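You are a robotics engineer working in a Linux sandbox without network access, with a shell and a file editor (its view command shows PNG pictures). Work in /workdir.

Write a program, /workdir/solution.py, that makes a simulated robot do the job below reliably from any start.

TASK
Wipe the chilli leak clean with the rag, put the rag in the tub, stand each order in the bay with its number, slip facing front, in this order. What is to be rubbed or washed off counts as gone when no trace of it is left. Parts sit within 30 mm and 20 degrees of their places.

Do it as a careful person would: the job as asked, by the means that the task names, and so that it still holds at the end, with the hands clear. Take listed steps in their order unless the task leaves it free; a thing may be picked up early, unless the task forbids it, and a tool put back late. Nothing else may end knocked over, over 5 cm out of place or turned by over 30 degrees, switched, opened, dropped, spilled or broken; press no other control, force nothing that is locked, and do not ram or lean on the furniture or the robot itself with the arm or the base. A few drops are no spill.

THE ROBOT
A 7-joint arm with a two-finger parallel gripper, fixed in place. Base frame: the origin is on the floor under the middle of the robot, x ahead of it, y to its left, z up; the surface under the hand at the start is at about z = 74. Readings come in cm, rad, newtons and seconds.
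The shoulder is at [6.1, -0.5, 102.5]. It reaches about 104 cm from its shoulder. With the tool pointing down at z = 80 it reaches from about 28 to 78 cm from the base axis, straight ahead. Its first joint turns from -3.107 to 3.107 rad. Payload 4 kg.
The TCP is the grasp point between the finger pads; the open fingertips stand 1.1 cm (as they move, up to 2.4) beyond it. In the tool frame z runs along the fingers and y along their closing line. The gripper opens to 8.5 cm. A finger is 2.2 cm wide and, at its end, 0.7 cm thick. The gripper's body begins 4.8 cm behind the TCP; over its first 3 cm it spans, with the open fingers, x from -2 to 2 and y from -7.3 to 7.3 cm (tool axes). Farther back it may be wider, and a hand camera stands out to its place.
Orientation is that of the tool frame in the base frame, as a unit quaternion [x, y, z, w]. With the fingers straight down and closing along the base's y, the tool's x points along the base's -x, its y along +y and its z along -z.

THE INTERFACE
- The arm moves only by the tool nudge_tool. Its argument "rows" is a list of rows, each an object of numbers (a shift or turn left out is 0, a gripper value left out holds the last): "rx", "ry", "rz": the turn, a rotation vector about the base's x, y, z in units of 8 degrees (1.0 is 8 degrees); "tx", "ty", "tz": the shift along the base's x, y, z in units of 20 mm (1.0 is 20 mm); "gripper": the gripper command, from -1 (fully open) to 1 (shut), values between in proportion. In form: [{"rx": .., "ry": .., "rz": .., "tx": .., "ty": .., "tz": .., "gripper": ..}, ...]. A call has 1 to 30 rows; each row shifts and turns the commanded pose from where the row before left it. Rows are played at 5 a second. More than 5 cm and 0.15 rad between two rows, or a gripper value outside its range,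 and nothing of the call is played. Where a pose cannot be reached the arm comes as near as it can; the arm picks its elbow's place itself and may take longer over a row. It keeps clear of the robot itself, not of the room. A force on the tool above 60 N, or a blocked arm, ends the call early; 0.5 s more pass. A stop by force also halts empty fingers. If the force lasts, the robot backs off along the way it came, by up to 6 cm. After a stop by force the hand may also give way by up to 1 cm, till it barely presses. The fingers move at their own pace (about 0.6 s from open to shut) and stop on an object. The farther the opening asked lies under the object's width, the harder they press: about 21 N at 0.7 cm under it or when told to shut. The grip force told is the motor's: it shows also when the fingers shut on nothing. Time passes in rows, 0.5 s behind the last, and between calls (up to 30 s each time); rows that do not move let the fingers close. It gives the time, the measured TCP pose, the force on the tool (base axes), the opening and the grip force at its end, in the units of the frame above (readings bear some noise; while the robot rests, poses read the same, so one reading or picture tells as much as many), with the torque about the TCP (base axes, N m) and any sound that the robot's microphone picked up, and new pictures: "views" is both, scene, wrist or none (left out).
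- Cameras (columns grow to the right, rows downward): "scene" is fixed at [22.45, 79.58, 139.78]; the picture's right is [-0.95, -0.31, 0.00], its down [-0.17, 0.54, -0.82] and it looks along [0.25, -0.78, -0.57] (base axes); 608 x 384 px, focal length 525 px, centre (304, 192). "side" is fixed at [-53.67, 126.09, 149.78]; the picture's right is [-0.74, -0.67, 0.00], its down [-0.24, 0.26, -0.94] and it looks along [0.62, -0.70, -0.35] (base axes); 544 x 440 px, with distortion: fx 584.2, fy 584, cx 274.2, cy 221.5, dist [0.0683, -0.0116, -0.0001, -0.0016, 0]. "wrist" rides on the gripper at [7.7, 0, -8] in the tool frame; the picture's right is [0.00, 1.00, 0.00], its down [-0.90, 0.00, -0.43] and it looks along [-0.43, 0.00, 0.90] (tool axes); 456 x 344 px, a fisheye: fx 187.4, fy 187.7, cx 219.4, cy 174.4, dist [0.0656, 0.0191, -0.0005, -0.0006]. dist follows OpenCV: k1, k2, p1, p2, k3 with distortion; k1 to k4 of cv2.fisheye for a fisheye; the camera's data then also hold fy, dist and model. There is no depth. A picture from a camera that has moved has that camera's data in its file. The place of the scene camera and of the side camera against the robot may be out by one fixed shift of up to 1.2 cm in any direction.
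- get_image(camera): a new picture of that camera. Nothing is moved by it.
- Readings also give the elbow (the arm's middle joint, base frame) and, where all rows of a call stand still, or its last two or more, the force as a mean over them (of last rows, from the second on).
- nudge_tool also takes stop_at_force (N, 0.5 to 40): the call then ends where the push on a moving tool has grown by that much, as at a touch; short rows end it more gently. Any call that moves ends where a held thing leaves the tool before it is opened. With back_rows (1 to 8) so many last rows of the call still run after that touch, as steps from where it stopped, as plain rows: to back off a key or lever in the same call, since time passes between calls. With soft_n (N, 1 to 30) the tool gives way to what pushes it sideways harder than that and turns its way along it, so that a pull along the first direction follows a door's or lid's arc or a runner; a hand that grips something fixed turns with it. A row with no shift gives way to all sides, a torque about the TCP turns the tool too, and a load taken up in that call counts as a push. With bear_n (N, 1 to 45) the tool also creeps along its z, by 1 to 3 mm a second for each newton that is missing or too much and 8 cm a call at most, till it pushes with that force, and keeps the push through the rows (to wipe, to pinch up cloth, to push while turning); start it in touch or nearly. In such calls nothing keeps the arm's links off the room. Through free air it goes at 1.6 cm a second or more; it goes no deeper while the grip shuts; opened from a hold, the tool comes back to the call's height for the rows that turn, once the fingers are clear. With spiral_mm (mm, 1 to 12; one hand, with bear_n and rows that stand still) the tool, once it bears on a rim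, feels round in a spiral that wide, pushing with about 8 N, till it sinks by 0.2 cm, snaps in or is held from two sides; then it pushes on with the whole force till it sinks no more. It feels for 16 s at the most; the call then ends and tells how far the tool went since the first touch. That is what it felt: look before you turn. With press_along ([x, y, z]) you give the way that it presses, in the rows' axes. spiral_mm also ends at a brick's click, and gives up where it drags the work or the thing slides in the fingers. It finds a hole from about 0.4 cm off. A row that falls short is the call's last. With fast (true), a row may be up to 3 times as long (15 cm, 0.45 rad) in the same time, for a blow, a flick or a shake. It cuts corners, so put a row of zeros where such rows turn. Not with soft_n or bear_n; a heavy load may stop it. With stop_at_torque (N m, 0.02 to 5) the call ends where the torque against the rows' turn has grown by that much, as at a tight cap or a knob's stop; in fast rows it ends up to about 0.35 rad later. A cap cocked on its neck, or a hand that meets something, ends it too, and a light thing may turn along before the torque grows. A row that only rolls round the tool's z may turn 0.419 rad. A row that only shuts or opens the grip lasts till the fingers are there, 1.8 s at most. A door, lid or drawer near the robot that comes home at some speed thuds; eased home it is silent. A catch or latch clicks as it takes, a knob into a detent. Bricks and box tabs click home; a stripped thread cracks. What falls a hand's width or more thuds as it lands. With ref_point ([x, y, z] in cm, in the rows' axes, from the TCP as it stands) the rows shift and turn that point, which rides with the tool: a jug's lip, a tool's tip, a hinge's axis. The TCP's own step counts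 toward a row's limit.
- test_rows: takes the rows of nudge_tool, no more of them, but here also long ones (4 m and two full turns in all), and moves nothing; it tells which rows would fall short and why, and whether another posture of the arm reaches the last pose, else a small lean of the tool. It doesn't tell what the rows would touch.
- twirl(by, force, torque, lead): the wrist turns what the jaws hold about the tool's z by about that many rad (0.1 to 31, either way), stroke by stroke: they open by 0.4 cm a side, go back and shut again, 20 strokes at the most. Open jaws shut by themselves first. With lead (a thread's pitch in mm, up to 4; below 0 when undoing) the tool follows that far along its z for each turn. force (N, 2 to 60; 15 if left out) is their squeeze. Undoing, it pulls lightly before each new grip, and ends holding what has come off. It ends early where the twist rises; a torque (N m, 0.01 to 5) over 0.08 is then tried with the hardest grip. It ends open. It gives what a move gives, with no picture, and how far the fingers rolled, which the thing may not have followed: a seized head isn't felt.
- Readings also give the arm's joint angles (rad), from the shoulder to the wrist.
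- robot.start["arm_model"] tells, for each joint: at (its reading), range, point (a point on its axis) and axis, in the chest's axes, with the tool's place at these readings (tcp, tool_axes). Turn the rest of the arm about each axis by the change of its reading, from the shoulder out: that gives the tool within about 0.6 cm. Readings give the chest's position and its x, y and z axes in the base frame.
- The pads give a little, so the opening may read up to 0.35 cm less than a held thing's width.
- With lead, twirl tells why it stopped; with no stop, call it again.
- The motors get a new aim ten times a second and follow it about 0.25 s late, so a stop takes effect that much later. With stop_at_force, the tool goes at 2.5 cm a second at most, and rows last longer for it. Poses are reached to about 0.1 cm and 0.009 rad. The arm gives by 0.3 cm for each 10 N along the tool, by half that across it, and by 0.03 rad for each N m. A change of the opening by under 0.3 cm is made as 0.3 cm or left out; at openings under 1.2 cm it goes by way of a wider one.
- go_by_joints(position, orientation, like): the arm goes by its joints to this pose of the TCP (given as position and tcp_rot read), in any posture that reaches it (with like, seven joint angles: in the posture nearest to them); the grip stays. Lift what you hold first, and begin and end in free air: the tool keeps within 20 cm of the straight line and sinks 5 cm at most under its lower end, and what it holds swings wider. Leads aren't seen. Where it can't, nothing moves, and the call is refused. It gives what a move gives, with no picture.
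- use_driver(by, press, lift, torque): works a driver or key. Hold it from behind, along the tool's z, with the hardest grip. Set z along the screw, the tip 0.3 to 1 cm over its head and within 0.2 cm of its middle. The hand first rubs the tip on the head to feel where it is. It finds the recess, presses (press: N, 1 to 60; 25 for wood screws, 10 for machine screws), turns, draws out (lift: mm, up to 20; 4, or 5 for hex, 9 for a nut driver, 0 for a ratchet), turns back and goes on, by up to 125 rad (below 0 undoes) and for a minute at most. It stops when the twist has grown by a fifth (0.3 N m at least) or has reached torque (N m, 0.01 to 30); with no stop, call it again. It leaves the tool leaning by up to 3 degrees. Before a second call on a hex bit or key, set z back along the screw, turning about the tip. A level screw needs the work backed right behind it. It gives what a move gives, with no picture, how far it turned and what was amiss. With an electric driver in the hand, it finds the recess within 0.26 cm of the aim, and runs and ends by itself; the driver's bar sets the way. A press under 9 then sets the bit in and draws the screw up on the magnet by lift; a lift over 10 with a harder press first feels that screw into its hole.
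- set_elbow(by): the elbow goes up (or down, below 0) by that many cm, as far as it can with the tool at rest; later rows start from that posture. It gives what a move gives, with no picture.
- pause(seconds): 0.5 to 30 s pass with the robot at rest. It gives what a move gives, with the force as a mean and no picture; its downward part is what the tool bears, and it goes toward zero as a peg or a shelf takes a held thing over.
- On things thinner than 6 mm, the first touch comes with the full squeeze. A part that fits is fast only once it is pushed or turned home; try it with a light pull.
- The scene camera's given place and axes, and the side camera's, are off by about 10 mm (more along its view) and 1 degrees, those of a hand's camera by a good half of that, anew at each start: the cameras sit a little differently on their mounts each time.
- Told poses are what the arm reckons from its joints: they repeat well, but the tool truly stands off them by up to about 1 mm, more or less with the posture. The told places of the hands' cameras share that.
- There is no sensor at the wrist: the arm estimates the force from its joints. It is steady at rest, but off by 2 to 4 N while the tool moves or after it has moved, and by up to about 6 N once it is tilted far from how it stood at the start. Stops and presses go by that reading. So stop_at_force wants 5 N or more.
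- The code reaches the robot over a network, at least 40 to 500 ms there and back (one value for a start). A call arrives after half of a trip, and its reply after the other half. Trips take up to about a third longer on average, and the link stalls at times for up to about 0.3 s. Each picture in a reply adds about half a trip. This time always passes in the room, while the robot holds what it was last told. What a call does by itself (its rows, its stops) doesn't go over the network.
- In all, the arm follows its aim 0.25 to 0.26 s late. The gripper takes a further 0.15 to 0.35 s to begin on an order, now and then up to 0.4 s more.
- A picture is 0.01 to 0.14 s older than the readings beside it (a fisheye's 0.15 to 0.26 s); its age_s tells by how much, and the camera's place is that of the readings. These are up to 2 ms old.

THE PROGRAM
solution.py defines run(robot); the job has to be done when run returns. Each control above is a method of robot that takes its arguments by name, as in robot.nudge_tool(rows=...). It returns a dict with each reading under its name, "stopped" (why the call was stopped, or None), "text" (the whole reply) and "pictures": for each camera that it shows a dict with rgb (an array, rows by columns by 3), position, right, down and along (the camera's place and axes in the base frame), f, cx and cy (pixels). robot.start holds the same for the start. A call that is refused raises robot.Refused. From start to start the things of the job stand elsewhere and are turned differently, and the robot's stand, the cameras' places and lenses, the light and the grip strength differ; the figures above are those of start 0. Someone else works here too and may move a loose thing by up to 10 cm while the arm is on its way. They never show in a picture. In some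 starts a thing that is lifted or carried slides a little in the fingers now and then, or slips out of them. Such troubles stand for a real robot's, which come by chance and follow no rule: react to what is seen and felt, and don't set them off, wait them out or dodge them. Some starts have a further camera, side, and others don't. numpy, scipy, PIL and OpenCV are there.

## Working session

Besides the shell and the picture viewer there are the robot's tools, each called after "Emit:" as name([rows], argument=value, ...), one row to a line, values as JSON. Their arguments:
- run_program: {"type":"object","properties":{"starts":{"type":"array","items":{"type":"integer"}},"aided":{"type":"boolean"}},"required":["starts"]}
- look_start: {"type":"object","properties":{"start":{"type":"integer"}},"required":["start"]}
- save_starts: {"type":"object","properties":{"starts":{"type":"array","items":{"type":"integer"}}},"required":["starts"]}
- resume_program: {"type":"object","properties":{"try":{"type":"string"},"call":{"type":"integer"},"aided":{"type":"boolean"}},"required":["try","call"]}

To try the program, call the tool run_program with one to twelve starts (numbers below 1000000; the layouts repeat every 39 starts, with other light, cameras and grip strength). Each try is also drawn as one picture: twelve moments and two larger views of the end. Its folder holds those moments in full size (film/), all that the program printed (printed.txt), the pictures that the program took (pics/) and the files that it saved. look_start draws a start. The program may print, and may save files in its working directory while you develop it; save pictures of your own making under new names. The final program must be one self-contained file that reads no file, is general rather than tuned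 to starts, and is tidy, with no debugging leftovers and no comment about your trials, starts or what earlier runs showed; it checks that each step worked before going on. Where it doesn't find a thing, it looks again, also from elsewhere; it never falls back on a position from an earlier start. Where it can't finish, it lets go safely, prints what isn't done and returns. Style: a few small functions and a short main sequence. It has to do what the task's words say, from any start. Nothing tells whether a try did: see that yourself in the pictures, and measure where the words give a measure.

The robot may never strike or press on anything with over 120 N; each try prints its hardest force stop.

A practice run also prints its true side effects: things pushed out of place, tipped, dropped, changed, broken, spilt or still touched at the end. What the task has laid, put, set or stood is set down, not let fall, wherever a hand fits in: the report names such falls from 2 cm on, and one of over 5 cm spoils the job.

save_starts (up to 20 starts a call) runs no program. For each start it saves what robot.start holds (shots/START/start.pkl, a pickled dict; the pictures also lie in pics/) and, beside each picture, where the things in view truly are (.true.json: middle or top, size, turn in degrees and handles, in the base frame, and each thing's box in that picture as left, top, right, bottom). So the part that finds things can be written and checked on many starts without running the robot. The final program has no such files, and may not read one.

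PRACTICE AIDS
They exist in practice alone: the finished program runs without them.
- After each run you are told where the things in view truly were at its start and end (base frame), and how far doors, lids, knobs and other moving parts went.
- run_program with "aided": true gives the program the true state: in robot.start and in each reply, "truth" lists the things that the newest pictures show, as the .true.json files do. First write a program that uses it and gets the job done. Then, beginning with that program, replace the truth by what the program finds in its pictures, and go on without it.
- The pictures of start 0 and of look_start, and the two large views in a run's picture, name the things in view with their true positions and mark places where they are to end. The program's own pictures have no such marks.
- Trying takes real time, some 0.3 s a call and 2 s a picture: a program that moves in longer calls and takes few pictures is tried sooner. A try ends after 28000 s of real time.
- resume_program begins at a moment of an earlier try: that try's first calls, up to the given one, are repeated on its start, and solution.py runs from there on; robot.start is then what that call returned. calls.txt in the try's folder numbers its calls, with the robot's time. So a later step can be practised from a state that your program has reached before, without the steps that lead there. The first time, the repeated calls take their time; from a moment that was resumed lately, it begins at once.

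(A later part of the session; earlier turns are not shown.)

```bash
cd /workdir; python3 dev/lv.py 009_start5 19 104 | cut -c1-210
```

```text
19 grip<carry_bag<park_bag<make_room 2 [  0.5 -32.2 102.3 105.1  15.2] q -0.6 0.9 -0.1 0.6 -0.1 1.8 2.3 w 5.11 F [1 0 0]  
20 move<travel<carry_bag<park_bag 10 [ -1.1  -0.9 101.   98.5  -0.1] q 0.0 0.5 -0.1 1.3 0.1 1.3 1.6 w 5.11 F [ 0 -1  1]  
22 feel<carry_bag<park_bag<make_room 16 [-1.  -0.9 93.3 98.5 -0. ] q 0.0 0.6 -0.1 1.5 0.1 1.1 1.6 w 5.11 F [ 1 -2  1]  
23 grip<carry_bag<park_bag<make_room 2 [-1.  -0.9 93.2 98.1 -0. ] q 0.0 0.6 -0.1 1.5 0.1 1.1 1.6 w 0.87 F [1 0 1]   14[-1.1 -1.9 86.8  8. ]
24 move<carry_bag<park_bag<make_room 3 [-1.1 -0.9 94.5 98.6 -0. ] q 0.0 0.5 -0.1 1.5 0.1 1.1 1.6 w 1.01 F [ 1 -2 -2]   14[-1.  -0.9 87.5  9. ]
25 move<carry_bag<park_bag<make_room 14 [-24.9  -3.   92.1  90.    0.2] q -0.0 0.1 -0.1 2.2 0.0 0.8 1.4 w 0.97 F [ 1  0 -1]   14[-24.9  -3.   85.1   0. ]
26 feel<lower<carry_bag<park_bag 6 [-24.9  -3.   90.6  90.    0. ] q -0.0 0.1 -0.2 2.3 0.0 0.8 1.4 w 0.97 F [ 1 -1 -1] in row 5: the force on the tool chang  14[-24.9  -3.1  83.6   0. ]
27 grip<carry_bag<park_bag<make_room 2 [-24.9  -3.   90.6  90.    0. ] q -0.0 0.1 -0.2 2.3 0.0 0.8 1.4 w 5.11 F [ 1 -1  2]   14[-24.8  -2.1  83.1   0. ]
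28 move<carry_bag<park_bag<make_room 7 [-25.   -3.  101.1  90.    0. ] q -0.0 -0.1 -0.1 2.0 -0.0 1.2 1.5 w 5.11 F [ 1 -1  0]  
30 grip<let_go 2 [-25.1  -3.  101.   90.    0. ] q -0.0 -0.1 -0.1 2.0 -0.0 1.2 1.5 w 5.11 F [ 1 -1  0]  
31 let_go<<module> 2 [-25.1  -3.1 104.   90.    0. ] q -0.0 -0.1 -0.1 2.0 -0.0 1.3 1.5 w 5.11 F [ 1 -1  0]  
32 move<travel<look_over<survey 4 [-25.1  -3.1 108.   90.    0.2] q -0.0 -0.1 -0.1 1.9 -0.0 1.4 1.5 w 5.11 F [0 0 1]  
33 unwind<look_over<survey 0 [-14.    0.  112.   94.6  -0.1] q 0.1 0.1 -0.0 1.5 0.0 1.5 1.5 w 5.11 F [ 0 -1  0]  
35 move<travel<look_at<look_over<surv 10 [-22.2 -24.8 103.4 105.    5.2] q -0.4 0.2 0.3 1.7 -0.1 1.3 2.5 w 5.11 F [ 0 -1  1]  
37 move<travel<look_at<look_over<surv 8 [-20.2  -6.6 104.1 119.9  -0.3] q -0.1 0.0 -0.0 1.9 0.0 1.3 2.1 w 5.11 F [ 1 -2  0]  
39 move<travel<look_at<look_over<surv 22 [-24.7  18.  100.9   0.3  40.2] q -0.5 -0.2 -1.6 2.2 0.6 0.7 -1.5 w 5.11 F [ 2 -2  0]  
41 move<travel<look_at<look_over<surv 9 [ -7.7  26.  104.   -0.1  -0.3] q -2.2 -0.7 -2.4 1.1 -0.4 1.6 -0.3 w 5.11 F [0 0 0]  
43 move<travel<look_at<look_over<surv 7 [ -7.8   9.  104.   -0.4   0.1] q -2.3 -0.5 -2.3 1.4 -0.3 1.4 0.0 w 5.11 F [1 0 1]  
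45 move<travel<look_at<look_over<surv 7 [ -7.7  -9.  104.    0.4   0.1] q -2.7 -0.4 -2.3 1.5 -0.3 1.4 0.4 w 5.11 F [ 2 -2  0]  
47 move<travel<look_at<look_over<surv 7 [ -7.7 -26.1 104.   -0.2   0.1] q -3.0 -0.6 -2.1 1.3 -0.5 1.5 0.9 w 5.11 F [1 0 0]  
49 grip<carry_bag<park_bag<make_room 2 [ -6.8 -25.2 104.   -0.1   0.1] q -3.0 -0.6 -2.1 1.3 -0.5 1.5 0.9 w 5.11 F [1 0 0]  
50 move<travel<carry_bag<park_bag 18 [ -0.5  11.9 101.  100.3  -0.3] q -2.5 -0.6 -2.5 1.2 -0.3 1.4 1.7 w 5.11 F [ 2 -1  2]  
52 feel<carry_bag<park_bag<make_room 16 [ -0.5  11.9  93.3 100.5   0.2] q -2.5 -0.7 -2.5 1.4 -0.4 1.2 1.8 w 5.11 F [0 0 2]  
53 grip<carry_bag<park_bag<make_room 2 [ -0.5  11.9  93.3 100.4   0.1] q -2.5 -0.7 -2.5 1.4 -0.4 1.2 1.8 w 0.76 F [ 0 -1  1]  
54 move<carry_bag<park_bag<make_room 3 [ -0.5  12.   94.5 100.    0.2] q -2.5 -0.7 -2.5 1.4 -0.4 1.2 1.7 w 0.76 F [ 1  0 -2]   15[-0.5 11.9 88.  10.2]
55 move<carry_bag<park_bag<make_room 15 [-17.1  -4.   92.7  90.   -0.3] q -2.5 -0.3 -2.3 2.0 -0.3 0.9 1.9 w 0.76 F [ 1  0 -2]   15[-17.1  -4.2  86.2   0.2]
56 feel<lower<carry_bag<park_bag 8 [-17.   -4.   89.6  90.   -0.3] q -2.5 -0.4 -2.3 2.1 -0.3 0.8 2.0 w 0.76 F [ 0 -1 -1] in row 8: the force on the tool chang  15[-17.   -4.3  83.1   0.2]
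57 grip<carry_bag<park_bag<make_room 2 [-17.   -4.   89.6  90.   -0.2] q -2.5 -0.4 -2.3 2.1 -0.3 0.8 2.0 w 5.07 F [ 0 -1  1]  
58 move<carry_bag<park_bag<make_room 7 [-17.1  -3.9 101.1  90.   -0.2] q -2.4 -0.2 -2.2 1.9 -0.1 1.2 1.8 w 5.07 F [ 2 -1  0]  
60 grip<carry_bag<park_bag<make_room 2 [-17.1  -3.9 101.   90.   -0.2] q -2.4 -0.2 -2.2 1.9 -0.1 1.2 1.8 w 5.07 F [ 2 -1  0]  
61 move<travel<carry_bag<park_bag 8 [  1.1 -14.  101.   91.8   0.5] q -2.9 -0.6 -2.3 1.2 -0.5 1.5 2.2 w 5.07 F [ 0 -1  0]  
63 feel<carry_bag<park_bag<make_room 16 [  1.1 -13.8  93.3  91.8   0.1] q -2.9 -0.7 -2.3 1.4 -0.5 1.3 2.2 w 5.07 F [1 0 1]  
64 grip<carry_bag<park_bag<make_room 2 [  1.  -13.8  93.3  91.8  -0.3] q -2.9 -0.7 -2.3 1.4 -0.5 1.3 2.2 w 0.72 F [ 1 -1  2]  
65 move<carry_bag<park_bag<make_room 3 [  1.  -13.8  94.6  91.8   0.2] q -2.9 -0.7 -2.3 1.4 -0.5 1.3 2.2 w 0.72 F [ 1  0 -1]   11[  1.1 -14.   88.    2.2]
66 move<carry_bag<park_bag<make_room 19 [-16.9   7.5  90.9  90.   -0. ] q -2.1 -0.4 -2.2 2.0 -0.4 0.9 1.7 w 0.72 F [ 2 -2 -1]   11[-17.    7.3  84.3   0.2]
67 feel<lower<carry_bag<park_bag 4 [-17.    7.5  89.6  90.   -0.2] q -2.1 -0.5 -2.2 2.0 -0.5 0.9 1.8 w 0.72 F [ 2 -2  0] in row 4: the force on the tool chang  11[-17.    7.3  83.1   0.2]
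68 grip<carry_bag<park_bag<make_room 2 [-17.    7.5  89.6  90.   -0.2] q -2.1 -0.5 -2.2 2.0 -0.5 0.9 1.8 w 5.11 F [ 2 -2  1]  
69 move<carry_bag<park_bag<make_room 7 [-17.    7.4 101.   90.   -0.1] q -2.0 -0.3 -2.1 1.8 -0.3 1.2 1.6 w 5.11 F [1 0 0]  
71 grip<take_rag<wipe_leak 2 [-17.    7.4 101.   90.   -0.1] q -2.0 -0.3 -2.1 1.8 -0.3 1.2 1.6 w 8.51 F [1 0 0]  
72 move<travel<look_at<take_rag<wipe_ 5 [-18.5  15.3 102.8  90.1  10.1] q -1.9 -0.2 -2.1 1.8 -0.4 1.2 1.5 w 8.51 F [ 0 -1  0]  
74 move<travel<take_rag<wipe_leak 16 [-18.5  21.4 104.1 180.1  -0.1] q -2.0 -0.3 -2.5 1.6 -0.2 1.3 2.7 w 8.51 F [0 0 1]  
75 move<take_rag<wipe_leak 6 [-18.5  21.4  83.  180.1  -0.2] q -2.1 -0.6 -2.6 1.9 -0.4 0.7 2.9 w 8.51 F [0 0 0]  
76 feel<lower<take_rag<wipe_leak 18 [-18.5  21.5  76.6 180.1  -0.2] q -2.2 -0.7 -2.7 2.0 -0.5 0.6 3.0 w 8.51 F [ 0 -2  4] in row 15: the force on the tool chan 
77 take_rag<wipe_leak 14 [-18.3  21.6  77.6 179.7  -0.6] q -2.2 -0.7 -2.7 2.0 -0.5 0.6 3.0 w 1.99 F [ 1 -2 12]   rag[-18.7  21.8  75.9  90.2]
78 move<take_rag<wipe_leak 8 [-18.6  21.4  83.1 179.9   0.1] q -2.1 -0.6 -2.6 1.9 -0.4 0.8 2.9 w 1.96 F [ 1 -1 -1]   rag[-19.   21.6  81.   90.2]
79 move<take_rag<wipe_leak 8 [-18.5  21.4 104.1 179.8  -0.1] q -2.0 -0.3 -2.5 1.6 -0.2 1.3 2.7 w 1.96 F [-1  0 -1]   rag[-19.   21.6 102.   90.2]
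80 move<travel<rub<wipe_leak 30 [ -5.7   6.6 104.  -20.7  -0.1] q -2.2 -0.7 -1.7 1.4 -0.7 1.6 0.0 w 1.84 F [-1 -1  0]   rag[ -5.1   6.4 101.6  90.2]
81 move<travel<rub<wipe_leak 12 [ -1.3   1.6 104.  -89.7   0. ] q -2.4 -0.9 -1.5 1.3 -0.9 1.8 -1.0 w 1.84 F [ 1 -1  0]   rag[ -1.4   1.  101.6  90.2]
82 move<rub<wipe_leak 7 [ -1.3   1.6  86.6 -89.7   0. ] q -2.3 -1.1 -1.6 1.6 -1.1 1.5 -0.8 w 1.84 F [ 1 -1  1]   rag[-1.4  1.  84.2 90.2]
83 feel<lower<rub<wipe_leak 13 [ -1.3   1.6  82.1 -89.9  -0.1] q -2.4 -1.2 -1.7 1.6 -1.2 1.4 -0.8 w 1.84 F [ 1 -1  3] in row 12: the force on the tool chan  rag[-1.5  1.  80.  90.2]
84 rub<wipe_leak 30 [ -0.8   2.3  81.7 -90.3  -0.3] q -2.4 -1.2 -1.7 1.6 -1.2 1.4 -0.8 w 1.84 F [ 1  3 10]   rag[-1.1  1.6 79.6 90.2]
85 rub<wipe_leak 22 [ -1.4   1.6  81.7 -90.2  -0.2] q -2.4 -1.2 -1.7 1.6 -1.2 1.4 -0.8 w 1.81 F [ 2  3 10]   rag[-1.6  1.  79.6 90.2]
86 move<rub<wipe_leak 6 [ -1.5   1.4  85.2 -90.2   0.1] q -2.3 -1.1 -1.7 1.6 -1.1 1.5 -0.8 w 1.84 F [1 0 0]   rag[-1.7  0.9 82.9 90.2]
87 move<rub<wipe_leak 8 [ -1.6   1.4 104.  -90.    0.2] q -2.4 -0.9 -1.5 1.3 -0.9 1.8 -1.0 w 1.84 F [1 0 0]   rag[ -1.8   0.8 101.7  90.2]
88 move<travel<look_at_shelf<wipe_lea 6 [ -3.9  10.6 104.  -89.8  -0.2] q -2.2 -0.9 -1.5 1.3 -0.9 1.8 -1.1 w 1.84 F [ 1 -2  0]   rag[ -4.1  10.  101.6  90.2]
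90 move<travel<look_at_shelf<wipe_lea 5 [ -0.   14.5 104.  -90.    0.1] q -2.3 -0.9 -1.6 1.1 -1.0 1.8 -1.3 w 1.84 F [1 0 0]   rag[ -0.2  13.9 101.6  90.2]
92 move<travel<rub<wipe_leak 5 [ -4.7  19.4 104.  -90.    0.1] q -2.1 -0.9 -1.6 1.2 -1.0 1.8 -1.4 w 1.84 F [2 0 1]   rag[ -4.9  18.9 101.7  90.2]
93 move<rub<wipe_leak 7 [ -4.7  19.4  86.7 -90.   -0.2] q -2.0 -1.1 -1.7 1.5 -1.1 1.5 -1.2 w 1.84 F [ 1 -1  1]   rag[-4.9 18.9 84.3 90.2] 13[ 1.  23.7 86.8 15.2]
94 feel<lower<rub<wipe_leak 13 [ -4.7  19.4  82.7 -90.2   0.2] q -2.0 -1.2 -1.7 1.5 -1.2 1.5 -1.2 w 1.84 F [-1  0  3] in row 10: the force on the tool chan  rag[-4.9 18.9 80.4 90.2] 13[ 1.6 24.  86.8 14.2]
95 rub<wipe_leak 30 [ -4.3  17.8  81.7 -90.2   0.3] q -2.1 -1.2 -1.7 1.6 -1.2 1.4 -1.2 w 1.81 F [ 0 -5  9]   rag[-4.6 17.1 79.6 90.2] 13[ 2.2 24.3 86.8  6.2]
96 rub<wipe_leak 30 [  -5.    24.2   82.7 -102.6    0.6] q -1.9 -1.2 -1.7 1.5 -1.2 1.5 -1.5 w 1.84 F [ -3 -10   5] in row 8: the force on the tool passe  rag[-5.3 23.6 80.4 90.2] 13[  2.   28.1  86.8 -12.8]
97 move<rub<wipe_leak 6 [  -5.1   24.5   86.5 -100.7    1.6] q -2.0 -1.2 -1.7 1.4 -1.1 1.6 -1.6 w 1.81 F [1 0 1]   rag[-5.4 24.  84.1 90.2] 13[ 2.6 26.2 86.8 -0.8]
98 move<rub<wipe_leak 7 [  -5.    24.5  104.1 -100.6    1.5] q -2.1 -1.0 -1.6 1.0 -1.0 1.9 -1.7 w 1.81 F [1 0 1]   rag[ -5.4  23.9 101.7  90.2]
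99 feel<lower<let_go 30 [  -5.1   24.5   89.3 -100.6    1.5] q -2.0 -1.1 -1.6 1.3 -1.1 1.6 -1.6 w 1.81 F [ 1 -1  0]   rag[-5.4 24.  86.9 90.2]
100 feel<lower<let_go 24 [  -5.    24.6   82.  -100.7    1.4] q -2.0 -1.2 -1.7 1.4 -1.2 1.5 -1.5 w 1.81 F [0 0 3] in row 17: the force on the tool chan  rag[-5.4 24.  79.8 90.2]
101 grip<let_go 2 [  -5.2   24.5   82.1 -100.6    1.3] q -2.0 -1.2 -1.7 1.4 -1.2 1.5 -1.5 w 5.07 F [-5 -1  7]   rag[-6.5 24.3 78.4 90.2]
102 let_go<<module> 11 [  -5.1   24.5  103.9 -100.7    1.6] q -2.1 -1.0 -1.6 1.0 -1.0 1.9 -1.7 w 5.11 F [1 0 1]   rag[-7.  24.2 77.9 90.2]
103 move<travel<look_over<survey 4 [  -5.1   24.5  107.9 -100.6    1.4] q -2.1 -0.9 -1.7 0.9 -0.9 1.9 -1.8 w 5.11 F [ 0 -1  2]  
104 unwind<look_over<survey 0 [-14.    0.  112.  -91.5  -0.2] q -0.0 0.1 -0.2 1.5 0.0 1.5 -1.8 w 5.11 F [1 0 1]  
```

View /workdir/runs/009_start5/film.png

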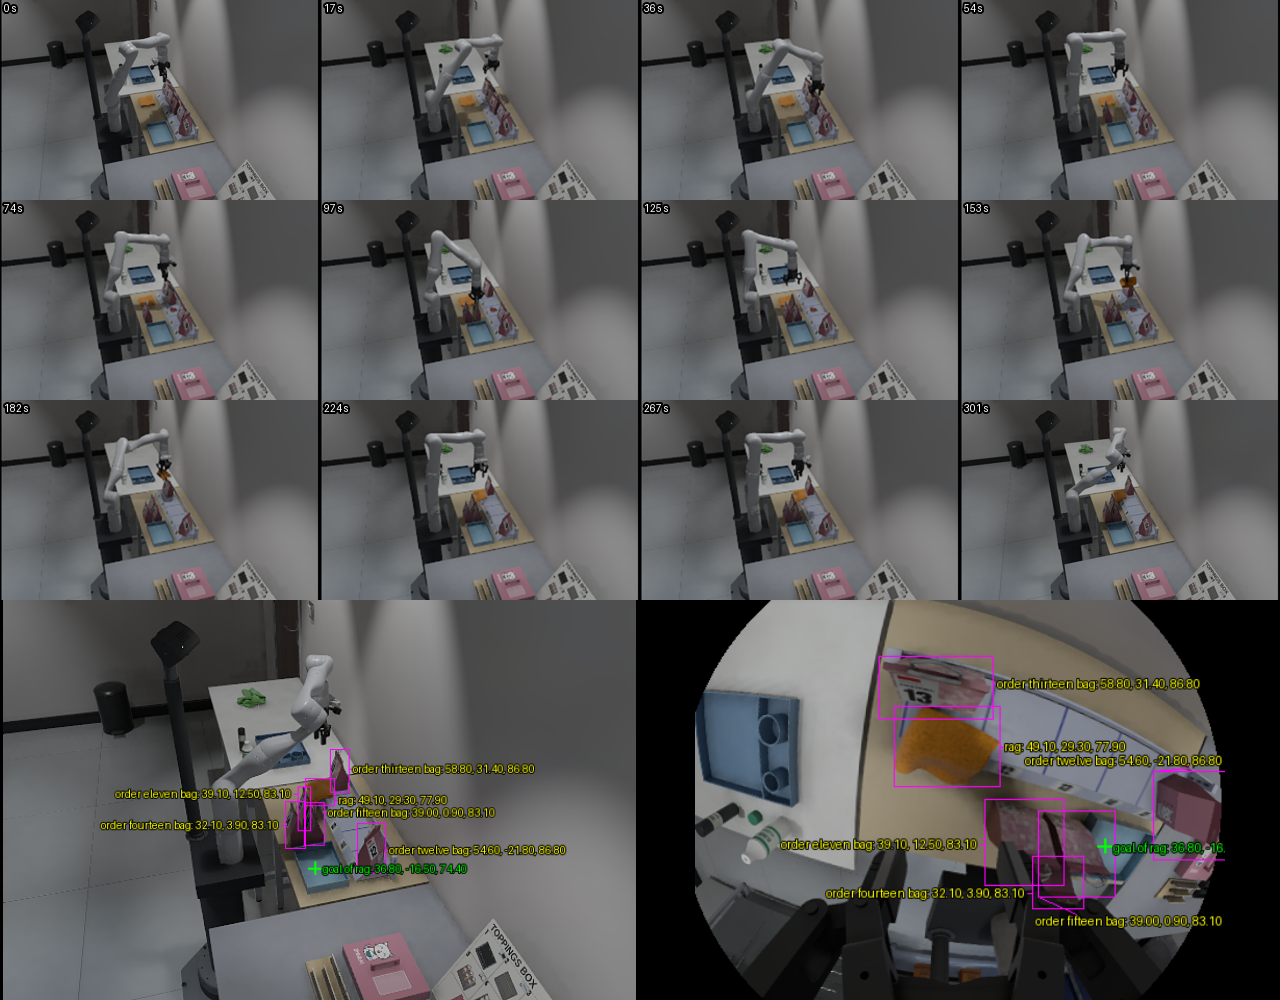

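```bash
cd /workdir; ls; ls runs | tail -20; sed -n 1,420p dev/main.py
```

```text
dev
pics
runs
shots
solution.py
start0
004_start0
005_start0
006_start0
007_start1
007_start11
007_start15
007_start2
007_start24
007_start3
007_start30
007_start34
007_start35
007_start38
007_start5
007_start9
008_start0
008_start5
009_start0
009_start3
009_start5
"""Wipe the chilli leak, put the rag in the tub, and stand each order bag in its bay.

Lengths are in cm and angles in degrees. Places are in the station's frame: its origin lies under
the middle bay, x runs to the wall and y to the left.
A bag's pose is (x, y, yaw), with yaw 0 when its slip faces front.
A box is (x, y, yaw, half depth, half width), seen from above.
A hand pose is (x, y, z, yaw, lean): yaw is where the camera side points, and lean lifts that side.
"""
import itertools

import cv2
import numpy as np
from scipy import ndimage, optimize, sparse
from scipy.spatial.transform import Rotation

# The station.
TABLE_Z, SHELF_Z = 74.0, 77.7
FRONT, FOOT, BRINK, BACK, SIDE = -31.5, -9.0, -6.0, 17.5, 39.0
BAY_Y = 25 - 12.5 * np.arange(5)
SHELF, RAIL = (-1.5, 0, 0, 7.5, 32), (9, 0, 0, 3, 34)

# A bag: half its base and fold, and the heights of its box, gable and fold.
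DEEP, WIDE, FOLD = 2.8, 4.8, 0.4
BOX, GABLE, TALL = 6.0, 13.0, 15.2

# The arm, and the heights at which it works.
SHOULDER, UPPER_ARM, FOREARM, WRIST = np.array([6.0, 0.0, 102.5]), 42.1, 31.4, 31.0
STRETCH = 72.0  # from shoulder to wrist, at most
CAMERA = np.array([7.7, 0.0, -8.0])
OPEN, AJAR, SHUT = -1.0, -0.2, 1.0
GRIP_HEIGHT, CARRY_GAP, HOVER_Z, RAG_Z, EYE_Z = 15.6, 1.2, 101.0, 104.0, 112.0

FIRST_NUMBER = 11
PRINT = """
....++++..++++.. ...+++...+++++.. ...+++..++++++.. ..++#+...++##++. ...+#+.++#####+.
..++###+++###+.. .++##+..+#####+. .++##+.+######+. .+###+...+####+. .+###+.+######+.
..+####++####+.. ++###+.+##+++##+ +####+++##++###+ ++###+...+####+. .+###+.+##++++..
..++###++++##+.. .++##+++##+.+##+ .++##++++++.+##+ ..+##+..+##+##+. .++##+.+##+++...
....+##+..+##+.. ..+##++++++.+##+ ..+##+.....+###+ ..+##+..+#++##+. ..+##+.+######+.
....+##+..+##+.. ..+##+.....++##+ ..+##+....+###+. ..+##+..+#++##+. ..+##+.+###+###+
....+##+..+##+.. ..+##+.....+##+. ..+##+....+###+. ..+##+.+#+++##+. ..+##+..+++.+##+
....+##+..+##+.. ..+##+....+##+.. ..+##+.....+###+ ..+##+++#+.+##+. ..+##+......+##+
....+##+..+##+.. ..+##+...+##+... ..+##+++++..+##+ ..+##+++#+++##++ ..+##+++++..+##+
....+##+..+##+.. ..+##+..+##+.... ..+##+++##+.+##+ ..+##++########+ ..+##+++##+.+##+
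....+##+..+##+.. ..+##+.+###++++. ..+##+++##++###+ ..+##++++++####+ ..+##+++##++###+
....+##+..+##+.. ..+##+++######++ ..+##+.+######+. ..+##+.....+##+. ..+##+++######+.
....++++..++++.. ..++++.+++++++++ ..++++..++##++.. ...+++.....++++. ...+++..++++++..
"""
GLYPHS = np.float32([['#+.'.index(c) for c in word] for word in PRINT.split()]).reshape(13, 5, 16).swapaxes(0, 1)


class Upset(Exception):
    """Something is not as expected, so the station has to be looked over again."""


# ---------------------------------------------------------------- geometry

def wrap(angle):
    return (angle + 180) % 360 - 180


def about_z(angle):
    c, s = np.cos(np.radians(angle)), np.sin(np.radians(angle))
    return np.array([[c, -s, 0], [s, c, 0], [0, 0, 1]])


def lattice(*ranges):
    """All points of a grid, with their coordinates along the last axis."""
    return np.stack(np.broadcast_arrays(*np.meshgrid(*ranges, indexing='ij')), -1).astype(float)


def plane(xs, ys, z):
    return lattice(xs, ys, [z])[:, :, 0]


def ground(x):
    return np.where(np.asarray(x) > (FOOT + BRINK) / 2, SHELF_Z, TABLE_Z)


def gap(a, b):
    """Clearance between two boxes, below 0 where they overlap. Their entries may be arrays."""
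    widest = -np.inf
    for p, q in ((a, b), (b, a)):
        for turn, half in ((0, p[3]), (90, p[4])):
            axis, skew = np.radians(p[2] + turn), np.radians(p[2] + turn - q[2])
            apart = abs((q[0] - p[0]) * np.cos(axis) + (q[1] - p[1]) * np.sin(axis))
            widest = np.maximum(widest, apart - half - q[3] * abs(np.cos(skew)) - q[4] * abs(np.sin(skew)))
    return widest


def clearance(box, boxes):
    return np.min([gap(box, other) for other in boxes], axis=0)


def footprint(pose):
    return (*np.moveaxis(np.asarray(pose, float), -1, 0), DEEP, WIDE)


def tool_axes(yaw, lean):
    a, b = np.broadcast_arrays(np.radians(yaw), np.radians(lean))
    x = np.stack([np.cos(a) * np.cos(b), np.sin(a) * np.cos(b), np.sin(b)], -1)
    z = np.stack([np.cos(a) * np.sin(b), np.sin(a) * np.sin(b), -np.cos(b)], -1)
    return np.stack([x, np.cross(z, x), z], -1)


# ---------------------------------------------------------------- pictures

class View:
    """A picture of the wrist camera: its colour measures, and the camera's place in the station."""

    def __init__(self, picture, frame, mount):
        self.picture = picture
        self.place(frame, mount)
        smooth = cv2.GaussianBlur(picture['rgb'].astype(np.float32), (0, 0), 0.7) + 4
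        self.grey = smooth[..., 1]
        red, green, blue = np.moveaxis(np.log(smooth), -1, 0)
        lit = smooth.max(-1) > 0.3 * np.percentile(smooth, 75)
        self.warmth = np.where(lit, red - blue - np.median((red - blue)[lit]), np.nan)
        self.known = lit & (np.arange(len(lit)) < picture['cy'] + 48)[:, None]  # the fingers show below
        redness = red - green + 0.45 * (blue - green)  # the same for grey, beige and orange
        self.redness = np.where(self.known, redness - np.median(redness[self.known]), np.nan)
        self.pink = np.nan_to_num(np.clip((self.redness - 0.085) / 0.04, -1, 1))

    def place(self, frame, mount):
        """frame: the station's x, y and heading. mount: the camera's shift and turn off its told place."""
        axes = np.array([self.picture[name] for name in ('right', 'down', 'along')])
        self.eye = (self.picture['position'] + mount[:3] @ axes - [*frame[:2], 0]) @ about_z(frame[2])
        self.axes = Rotation.from_rotvec(mount[3:], degrees=True).as_matrix() @ axes @ about_z(frame[2])

    def project(self, points):
        lens, ray = self.picture, (points - self.eye) @ self.axes.T
        off_axis = np.hypot(ray[..., :1], ray[..., 1:2]) + 1e-9
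        angle = np.minimum(np.arctan2(off_axis, ray[..., 2:]), 1.6)
        radius = angle * np.polyval([*lens['dist'][::-1], 1], angle ** 2)
        return ray[..., :2] / off_axis * radius * [lens['f'], lens['fy']] + [lens['cx'], lens['cy']]

    def sample(self, image, points):
        """The image's values at these points of the station; nan outside the picture."""
        pixels = self.project(points).astype(np.float32).reshape(len(points), -1, 2)
        values = cv2.remap(image.astype(np.float32), pixels, None, cv2.INTER_LINEAR, borderValue=np.nan)
        return values.reshape(points.shape[:-1])


def consensus(maps):
    """Mean over the views that see a place, drawn toward 0 where few do."""
    return np.nansum(maps, axis=0) / (np.isfinite(maps).sum(0) + 0.5)


# ---------------------------------------------------------------- the station

def rough_frame(views):
    """How well a beige table round a bluish shelf matches at best, and the frame at which it does."""
    cells = plane(np.arange(-30, 150), np.arange(-130, 130), TABLE_Z)
    beige = consensus([np.clip(view.sample(view.warmth, cells) / 0.1 - 1, -1, 1) for view in views])
    matches = []
    for heading in range(-90, 91, 3):
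        x, y, _ = np.moveaxis(plane(np.arange(-60, 61), np.arange(-60, 61), 0) @ about_z(heading), -1, 0)
        outside = np.max([FRONT - x, x - BACK, abs(y) - SIDE], axis=0)
        shelf = (x > FOOT) & (abs(y) < SHELF[4])
        pattern = np.select([shelf & (x < -4), shelf & (x < 12), outside < 0, outside < 7], [-1.0, 0, 1, -1])
        score = cv2.filter2D(beige, -1, pattern / abs(pattern).sum(), borderType=cv2.BORDER_CONSTANT)
        matches.append((score.max(), (*cells.reshape(-1, 3)[score.argmax(), :2], heading)))
    return max(matches)


def sight_edges(view, reach):
    """Rays to the table's edges and the bay lines, with the points and normals that they belong to."""
    edges = [((x, y, TABLE_Z), (n, 0, 0), False) for x, n in ((FRONT, 1), (FOOT, -1), (BACK, -1)) for y in range(-30, 31, 3)]
    edges += [((x, n * SIDE, TABLE_Z), (0, -n, 0), False) for n in (1, -1) for x in range(-28, 15, 3)]
    edges += [((x, y, SHELF_Z), (0, 1, 0), True) for y in (BAY_Y[1:] + BAY_Y[:-1]) / 2 for x in (-4.5, -1.5, 1.5, 4.5)]
    points, normals, is_line = map(np.array, zip(*edges))
    shifts = np.arange(-reach - 1, reach + 1.05, 0.1)
    strips = lattice(shifts, np.linspace(-1.2, 1.2, 7)) @ np.stack([normals, np.cross(normals, [0, 0, 1])], 1)[:, None]
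    profiles = view.sample(view.warmth.clip(-0.45, 0.45), points[:, None, None] + strips).mean(-1)
    windows, t = np.lib.stride_tricks.sliding_window_view(profiles, 21, axis=1), np.linspace(-1, 1, 21)
    step, line = t * np.exp(-2 * t * t), np.exp(-8 * t * t).mean() - np.exp(-8 * t * t)
    response = np.where(is_line[:, None], windows @ line / line.clip(0).sum(), windows @ step / step.clip(0).sum())
    rays = (points + shifts[10 + response.argmax(1), None] * normals - view.eye) @ view.axes.T
    seen = np.nan_to_num(response.max(1)) > 0.07
    return rays[seen], points[seen], normals[seen]


def calibrate(views, frame):
    """The station's frame and the camera's mount that lay the edges where the views show them."""
    def misses(guess, sightings):
        result = [guess[3:] / 2]
        for view, (rays, points, normals) in zip(views, sightings):
            view.place(guess[:3], guess[3:])
            rays, spans = rays @ view.axes, points - view.eye
            off = ((rays * spans[:, 2:] / rays[:, 2:] - spans) * normals).sum(1)
            result.append(off * 40 / np.linalg.norm(spans, axis=1))
        return np.concatenate(result)

    guess = np.r_[frame, np.zeros(6)]
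    for reach in (5, 3, 1.5, 1):
        for view in views:
            view.place(guess[:3], guess[3:])
        sightings = [sight_edges(view, reach) for view in views]
        guess = optimize.least_squares(misses, guess, args=(sightings,), loss='cauchy', f_scale=reach / 5).x
    if (abs(misses(guess, sightings)) < 0.3).sum() < 25 * len(views):
        raise Upset('the edges of the station were not found')
    return guess[:3], guess[3:]


# ---------------------------------------------------------------- the bags

def outline(corners):
    return np.linspace(corners, np.roll(corners, -1, axis=0), 4, endpoint=False).reshape(-1, 3)


def ring(depth, z):
    return outline([(depth, WIDE, z), (depth, -WIDE, z), (-depth, -WIDE, z), (-depth, WIDE, z)])


def on_slant(*places):
    """Points at (y, z) on the slanting face that bears the slip."""
    return np.array([(-np.interp(z, [BOX, GABLE], [DEEP, FOLD]), y, z) for y, z in places])


BODY = np.vstack([ring(DEEP, 0), ring(DEEP, BOX), ring(FOLD, GABLE)])
BAND = np.vstack([ring(FOLD, GABLE), ring(FOLD, TALL)])
SLIP = outline(on_slant((4.6, BOX), (-0.2, BOX), (-0.2, GABLE), (4.6, GABLE)))
SLIP_NORMAL = np.array([BOX - GABLE, 0, DEEP - FOLD]) / np.hypot(GABLE - BOX, DEEP - FOLD)
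NUMBER = on_slant((2.2, 8.3), (0.45, 8.3), (2.2, 10.0))  # its middle, right side and top
PINK, WHITE = 1, 2


def on_bag(pose, points):
    return points @ about_z(pose[2]).T + [pose[0], pose[1], ground(pose[0])]


def facing(view, pose):
    """Cosine of the angle under which the view sees a bag's slip."""
    ray = view.eye - on_bag(pose, NUMBER[0])
    return about_z(pose[2]) @ SLIP_NORMAL @ ray / np.linalg.norm(ray)


def distance(view, pose):
    return np.linalg.norm(view.eye[:2] - pose[:2])


def draw(view, poses):
    """What the view would show of bags at these poses: PINK paper, WHITE slips and 0 elsewhere."""
    canvas = np.zeros(view.pink.shape, np.uint8)
    for pose in sorted(poses, key=lambda pose: -distance(view, pose)):
        for part, ink in [(BODY, PINK), (BAND, PINK)] + [(SLIP, WHITE)] * int(facing(view, pose) > 0):
            cv2.fillConvexPoly(canvas, cv2.convexHull(np.int32(view.project(on_bag(pose, part)) * 16)), ink, shift=4)
    return canvas


def agreement(views, pose, others=()):
    """From 1 where a bag's visible paper all looks pink to -1 where none does, and that paper's pixel count."""
    total = count = 0
    for view in views:
        hidden = draw(view, [other for other in others if distance(view, other) < distance(view, pose)])
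        paper = (draw(view, [pose]) == PINK) & (hidden == 0) & view.known
        total, count = total + view.pink[paper].sum(), count + paper.sum()
    return total / (count + 1), count


def fit_bag(views, pose, others):
    """The pose near the given one that explains the most pink, and how much it explains."""
    gains = []
    for view in views:
        before = draw(view, [other for other in others if distance(view, other) < distance(view, pose)])
        behind = draw(view, [other for other in others if distance(view, other) >= distance(view, pose)]) == PINK
        gains.append((view.pink * (before == 0) * ~behind, -view.pink * (before == 0) * behind))

    def loss(guess):
        canvases = [draw(view, [guess]) for view in views]
        return -sum(pink[canvas == PINK].sum() + white[canvas == WHITE].sum() for canvas, (pink, white) in zip(canvases, gains))

    simplex = pose + np.array([[-0.3, -0.3, -3], [0.7, 0, 0], [0, 0.7, 0], [0, 0, 7]])
    best = optimize.minimize(loss, pose, method='Nelder-Mead', options=dict(initial_simplex=simplex, xatol=0.1, fatol=np.inf))
    return best.x, -best.fun


def likely_folds(views):
    """Poses at which the views agree on a dark red line at the height of a bag's fold."""
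    cells = plane(np.arange(FRONT - 4, 12, 0.5), np.arange(-SIDE - 3, SIDE + 3, 0.5), 0)
    cells[..., 2] = ground(cells[..., 0]) + TALL - 0.8
    red = consensus([view.sample(view.redness, cells).clip(0, 0.5) - 0.25 for view in views])
    yaws, scores, span = range(0, 180, 6), [], np.arange(-8, 8.1, 0.5)
    for yaw in yaws:
        x, y, _ = abs(np.moveaxis(plane(span, span, 0) @ about_z(yaw), -1, 0))
        line, around = (x < 0.5) & (y < WIDE), (x < 2.5) & (y < WIDE + 2)
        scores.append(cv2.filter2D(red, -1, line / line.sum() - 0.5 * around / around.sum()))
    scores, poses = np.array(scores), []
    for _ in range(2 * len(BAY_Y)):
        k, i, j = np.unravel_index(scores.argmax(), scores.shape)
        poses += [np.array([*cells[i, j, :2], yaws[k] - turn]) for turn in (0, 180)]
        scores[:, np.linalg.norm(cells[..., :2] - cells[i, j, :2], axis=-1) < 4] = -1
    return poses


def find_bags(views):
    """The poses of the bags that stand upright."""
    bags = []
    for pose in sorted(likely_folds(views), key=lambda pose: -agreement(views, pose)[0]):
        if len(bags) < len(BAY_Y) and all(gap(footprint(pose), footprint(bag)) > -1.5 for bag in bags):
            bags.append(fit_bag(views, pose, bags)[0])
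    for i in range(len(bags)):
        fits = [fit_bag(views, bags[i] + [0, 0, turn], bags[:i] + bags[i + 1:]) for turn in (0, 180)]
        bags[i] = max(fits, key=lambda fit: fit[1])[0]
    return [bag for i, bag in enumerate(bags) if agreement(views, bag, bags[:i] + bags[i + 1:])[0] > 0.5]


def likeness(view, middle, right, top):
    """How well each number matches the print that has its middle, right side and top at these points."""
    glyphs = [cv2.GaussianBlur(cv2.resize(np.pad(g, 1, constant_values=2), None, fx=2, fy=2), (0, 0), 1.3) for g in GLYPHS]
    v, u = np.moveaxis(lattice(np.arange(-24, 25) / 13, np.arange(-26, 27) / 16), -1, 0)[..., None]
    best = np.zeros(len(glyphs))
    for stretch, slant in itertools.product((0.9, 1, 1.1), (-0.1, 0, 0.1)):
        patch = np.nan_to_num(view.sample(view.grey, middle + (u + slant * v) * (right - middle) - stretch * v * (top - middle)))
        best = np.maximum(best, [cv2.matchTemplate(patch, glyph, cv2.TM_CCOEFF_NORMED).max() for glyph in glyphs])
    return best


def clear_reading(readings, least):
    """The best of these readings, if it matches at least so well; else all zeros."""
    return max([reading for reading in readings if reading.max() > least], key=max, default=np.zeros(len(GLYPHS)))


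def read_slip(views, pose):
    return clear_reading([likeness(view, *on_bag(pose, NUMBER)) for view in views if facing(view, pose) > 0.2], 0.85)


def read_bays(views):
    """Each number's bay. Where labels are hidden or blurred, the numbers are taken to rise from the left."""
    label = np.array([[-7.7, 0, 75.6], [-7.7, -1.3, 75.6], [-6.98, 0, 76.49]])
    readings = np.array([clear_reading([likeness(view, *(label + [0, y, 0])) for view in views], 0.8) for y in BAY_Y])
    return BAY_Y[optimize.linear_sum_assignment(readings.T + 0.05 * np.eye(len(BAY_Y)), maximize=True)[1]]


# ---------------------------------------------------------------- rag, tub and leak

def colour_map(views, bags, cells, test):
    """For each cell, how far the views that see it past the bags agree that it passes the colour test."""
    maps = []
    for view in views:
        free = view.known & (cv2.dilate(draw(view, bags), np.ones((9, 9), np.uint8)) == 0)
        maps.append(view.sample(np.where(free, test(view), np.nan), cells))
    return np.array(maps)


def find_patch(views, bags, test, height):
    """The box round the largest patch of a colour, with yaw across its long side; None if there is none."""
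    cells = plane(np.arange(FRONT - 4, BACK, 0.5), np.arange(-SIDE - 4, SIDE + 4, 0.5), height)
    patches, count = ndimage.label(consensus(colour_map(views, bags, cells, test)) > 0.5)
    sizes = np.bincount(patches.ravel())[1:]
    if not count or sizes.max() < 100:
        return None
    (x, y), (a, b), yaw = cv2.minAreaRect(cells[patches == sizes.argmax() + 1][:, :2].astype(np.float32))
    return x, y, yaw + 90 * (a > b), min(a, b) / 2, max(a, b) / 2


def find_rag(views, bags):
    return find_patch(views, bags, lambda view: (view.warmth > 0.9) & (view.redness < 0.3), SHELF_Z - 0.5)


def find_tub(views, bags):
    return find_patch(views, bags, lambda view: (view.redness < -0.09) & (view.warmth < -0.15), SHELF_Z - 0.5)


def find_stain(views, bags):
    """The places on the shelf that look red."""
    cells = plane(np.arange(BRINK, 5, 0.2), np.arange(-31, 31, 0.2), SHELF_Z)
    red = consensus(colour_map(views, bags, cells, lambda view: (view.redness > 0.1) & (view.warmth > -0.1))) > 0.4
    return cells[ndimage.binary_opening(red, np.ones((2, 2)))][:, :2]


# ---------------------------------------------------------------- the arm

class Arm:
    """The robot, commanded in the station's frame."""

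    def __init__(self, robot):
        self.robot, self.state = robot, robot.start
        self.frame, self.mount = np.zeros(3), np.zeros(6)

    def from_base(self, point):
        return (np.asarray(point) - [*self.frame[:2], 0]) @ about_z(self.frame[2])

    def bearing(self, point):
        x, y, _ = np.moveaxis(np.asarray(point)[..., :3] - self.from_base(SHOULDER), -1, 0)
        return np.degrees(np.arctan2(y, x))

    def hand(self, x, y, z, yaw, lean=0):
        """A hand pose, with its yaw counted so that the last joint need not pass its limit."""
        out = self.bearing([x, y, z])
        return np.array([x, y, z, out + wrap(yaw - out), lean], float)

    @property
    def axes(self):
        return about_z(-self.frame[2]) @ Rotation.from_quat(self.state['tcp_rot']).as_matrix()

    @property
    def pose(self):
        axes = self.axes
        yaw, lean = np.degrees([np.arctan2(axes[0, 1], -axes[1, 1]), np.arcsin(axes[2, 0])])
        return self.hand(*self.from_base(self.state['position']), yaw, lean)

    @property
    def holding(self):
        return self.state['finger_force'] > 5 and 0.3 < self.state['grip_width'] < 6

    def reaches(self, poses, steepest=85, farthest=STRETCH + 0.7):
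        """Whether the joints allow these hand poses, with the elbow up and the upper arm no steeper than given."""
        axes = tool_axes(poses[..., 3], poses[..., 4])
        wrist = poses[..., :3] - WRIST * axes[..., 2] - self.from_base(SHOULDER)
        span, out = np.linalg.norm(wrist, axis=-1), np.arctan2(wrist[..., 1], wrist[..., 0])
        upper, fore = (np.arcsin(wrist[..., 2] / span) + sign * np.arccos(np.clip((a * a + span * span - b * b) / (2 * a * span), -1, 1))
                       for sign, a, b in ((1, UPPER_ARM, FOREARM), (-1, FOREARM, UPPER_ARM)))
        forearm = np.stack([np.cos(out) * np.cos(fore), np.sin(out) * np.cos(fore), np.sin(fore)], -1)
        x, y, z = np.einsum('...i,...ij->j...', forearm, axes)
        bend, roll = np.degrees(np.arccos(z)), np.degrees(np.arctan2(y, x))
        return ((span > 30) & (span < farthest) & (np.degrees(upper) < steepest) & (bend > 22) & (bend < 110)
                & (abs(roll) < 145) & (abs(poses[..., 3] - self.bearing(poses)) < 150))

    def play(self, rows, **options):
```

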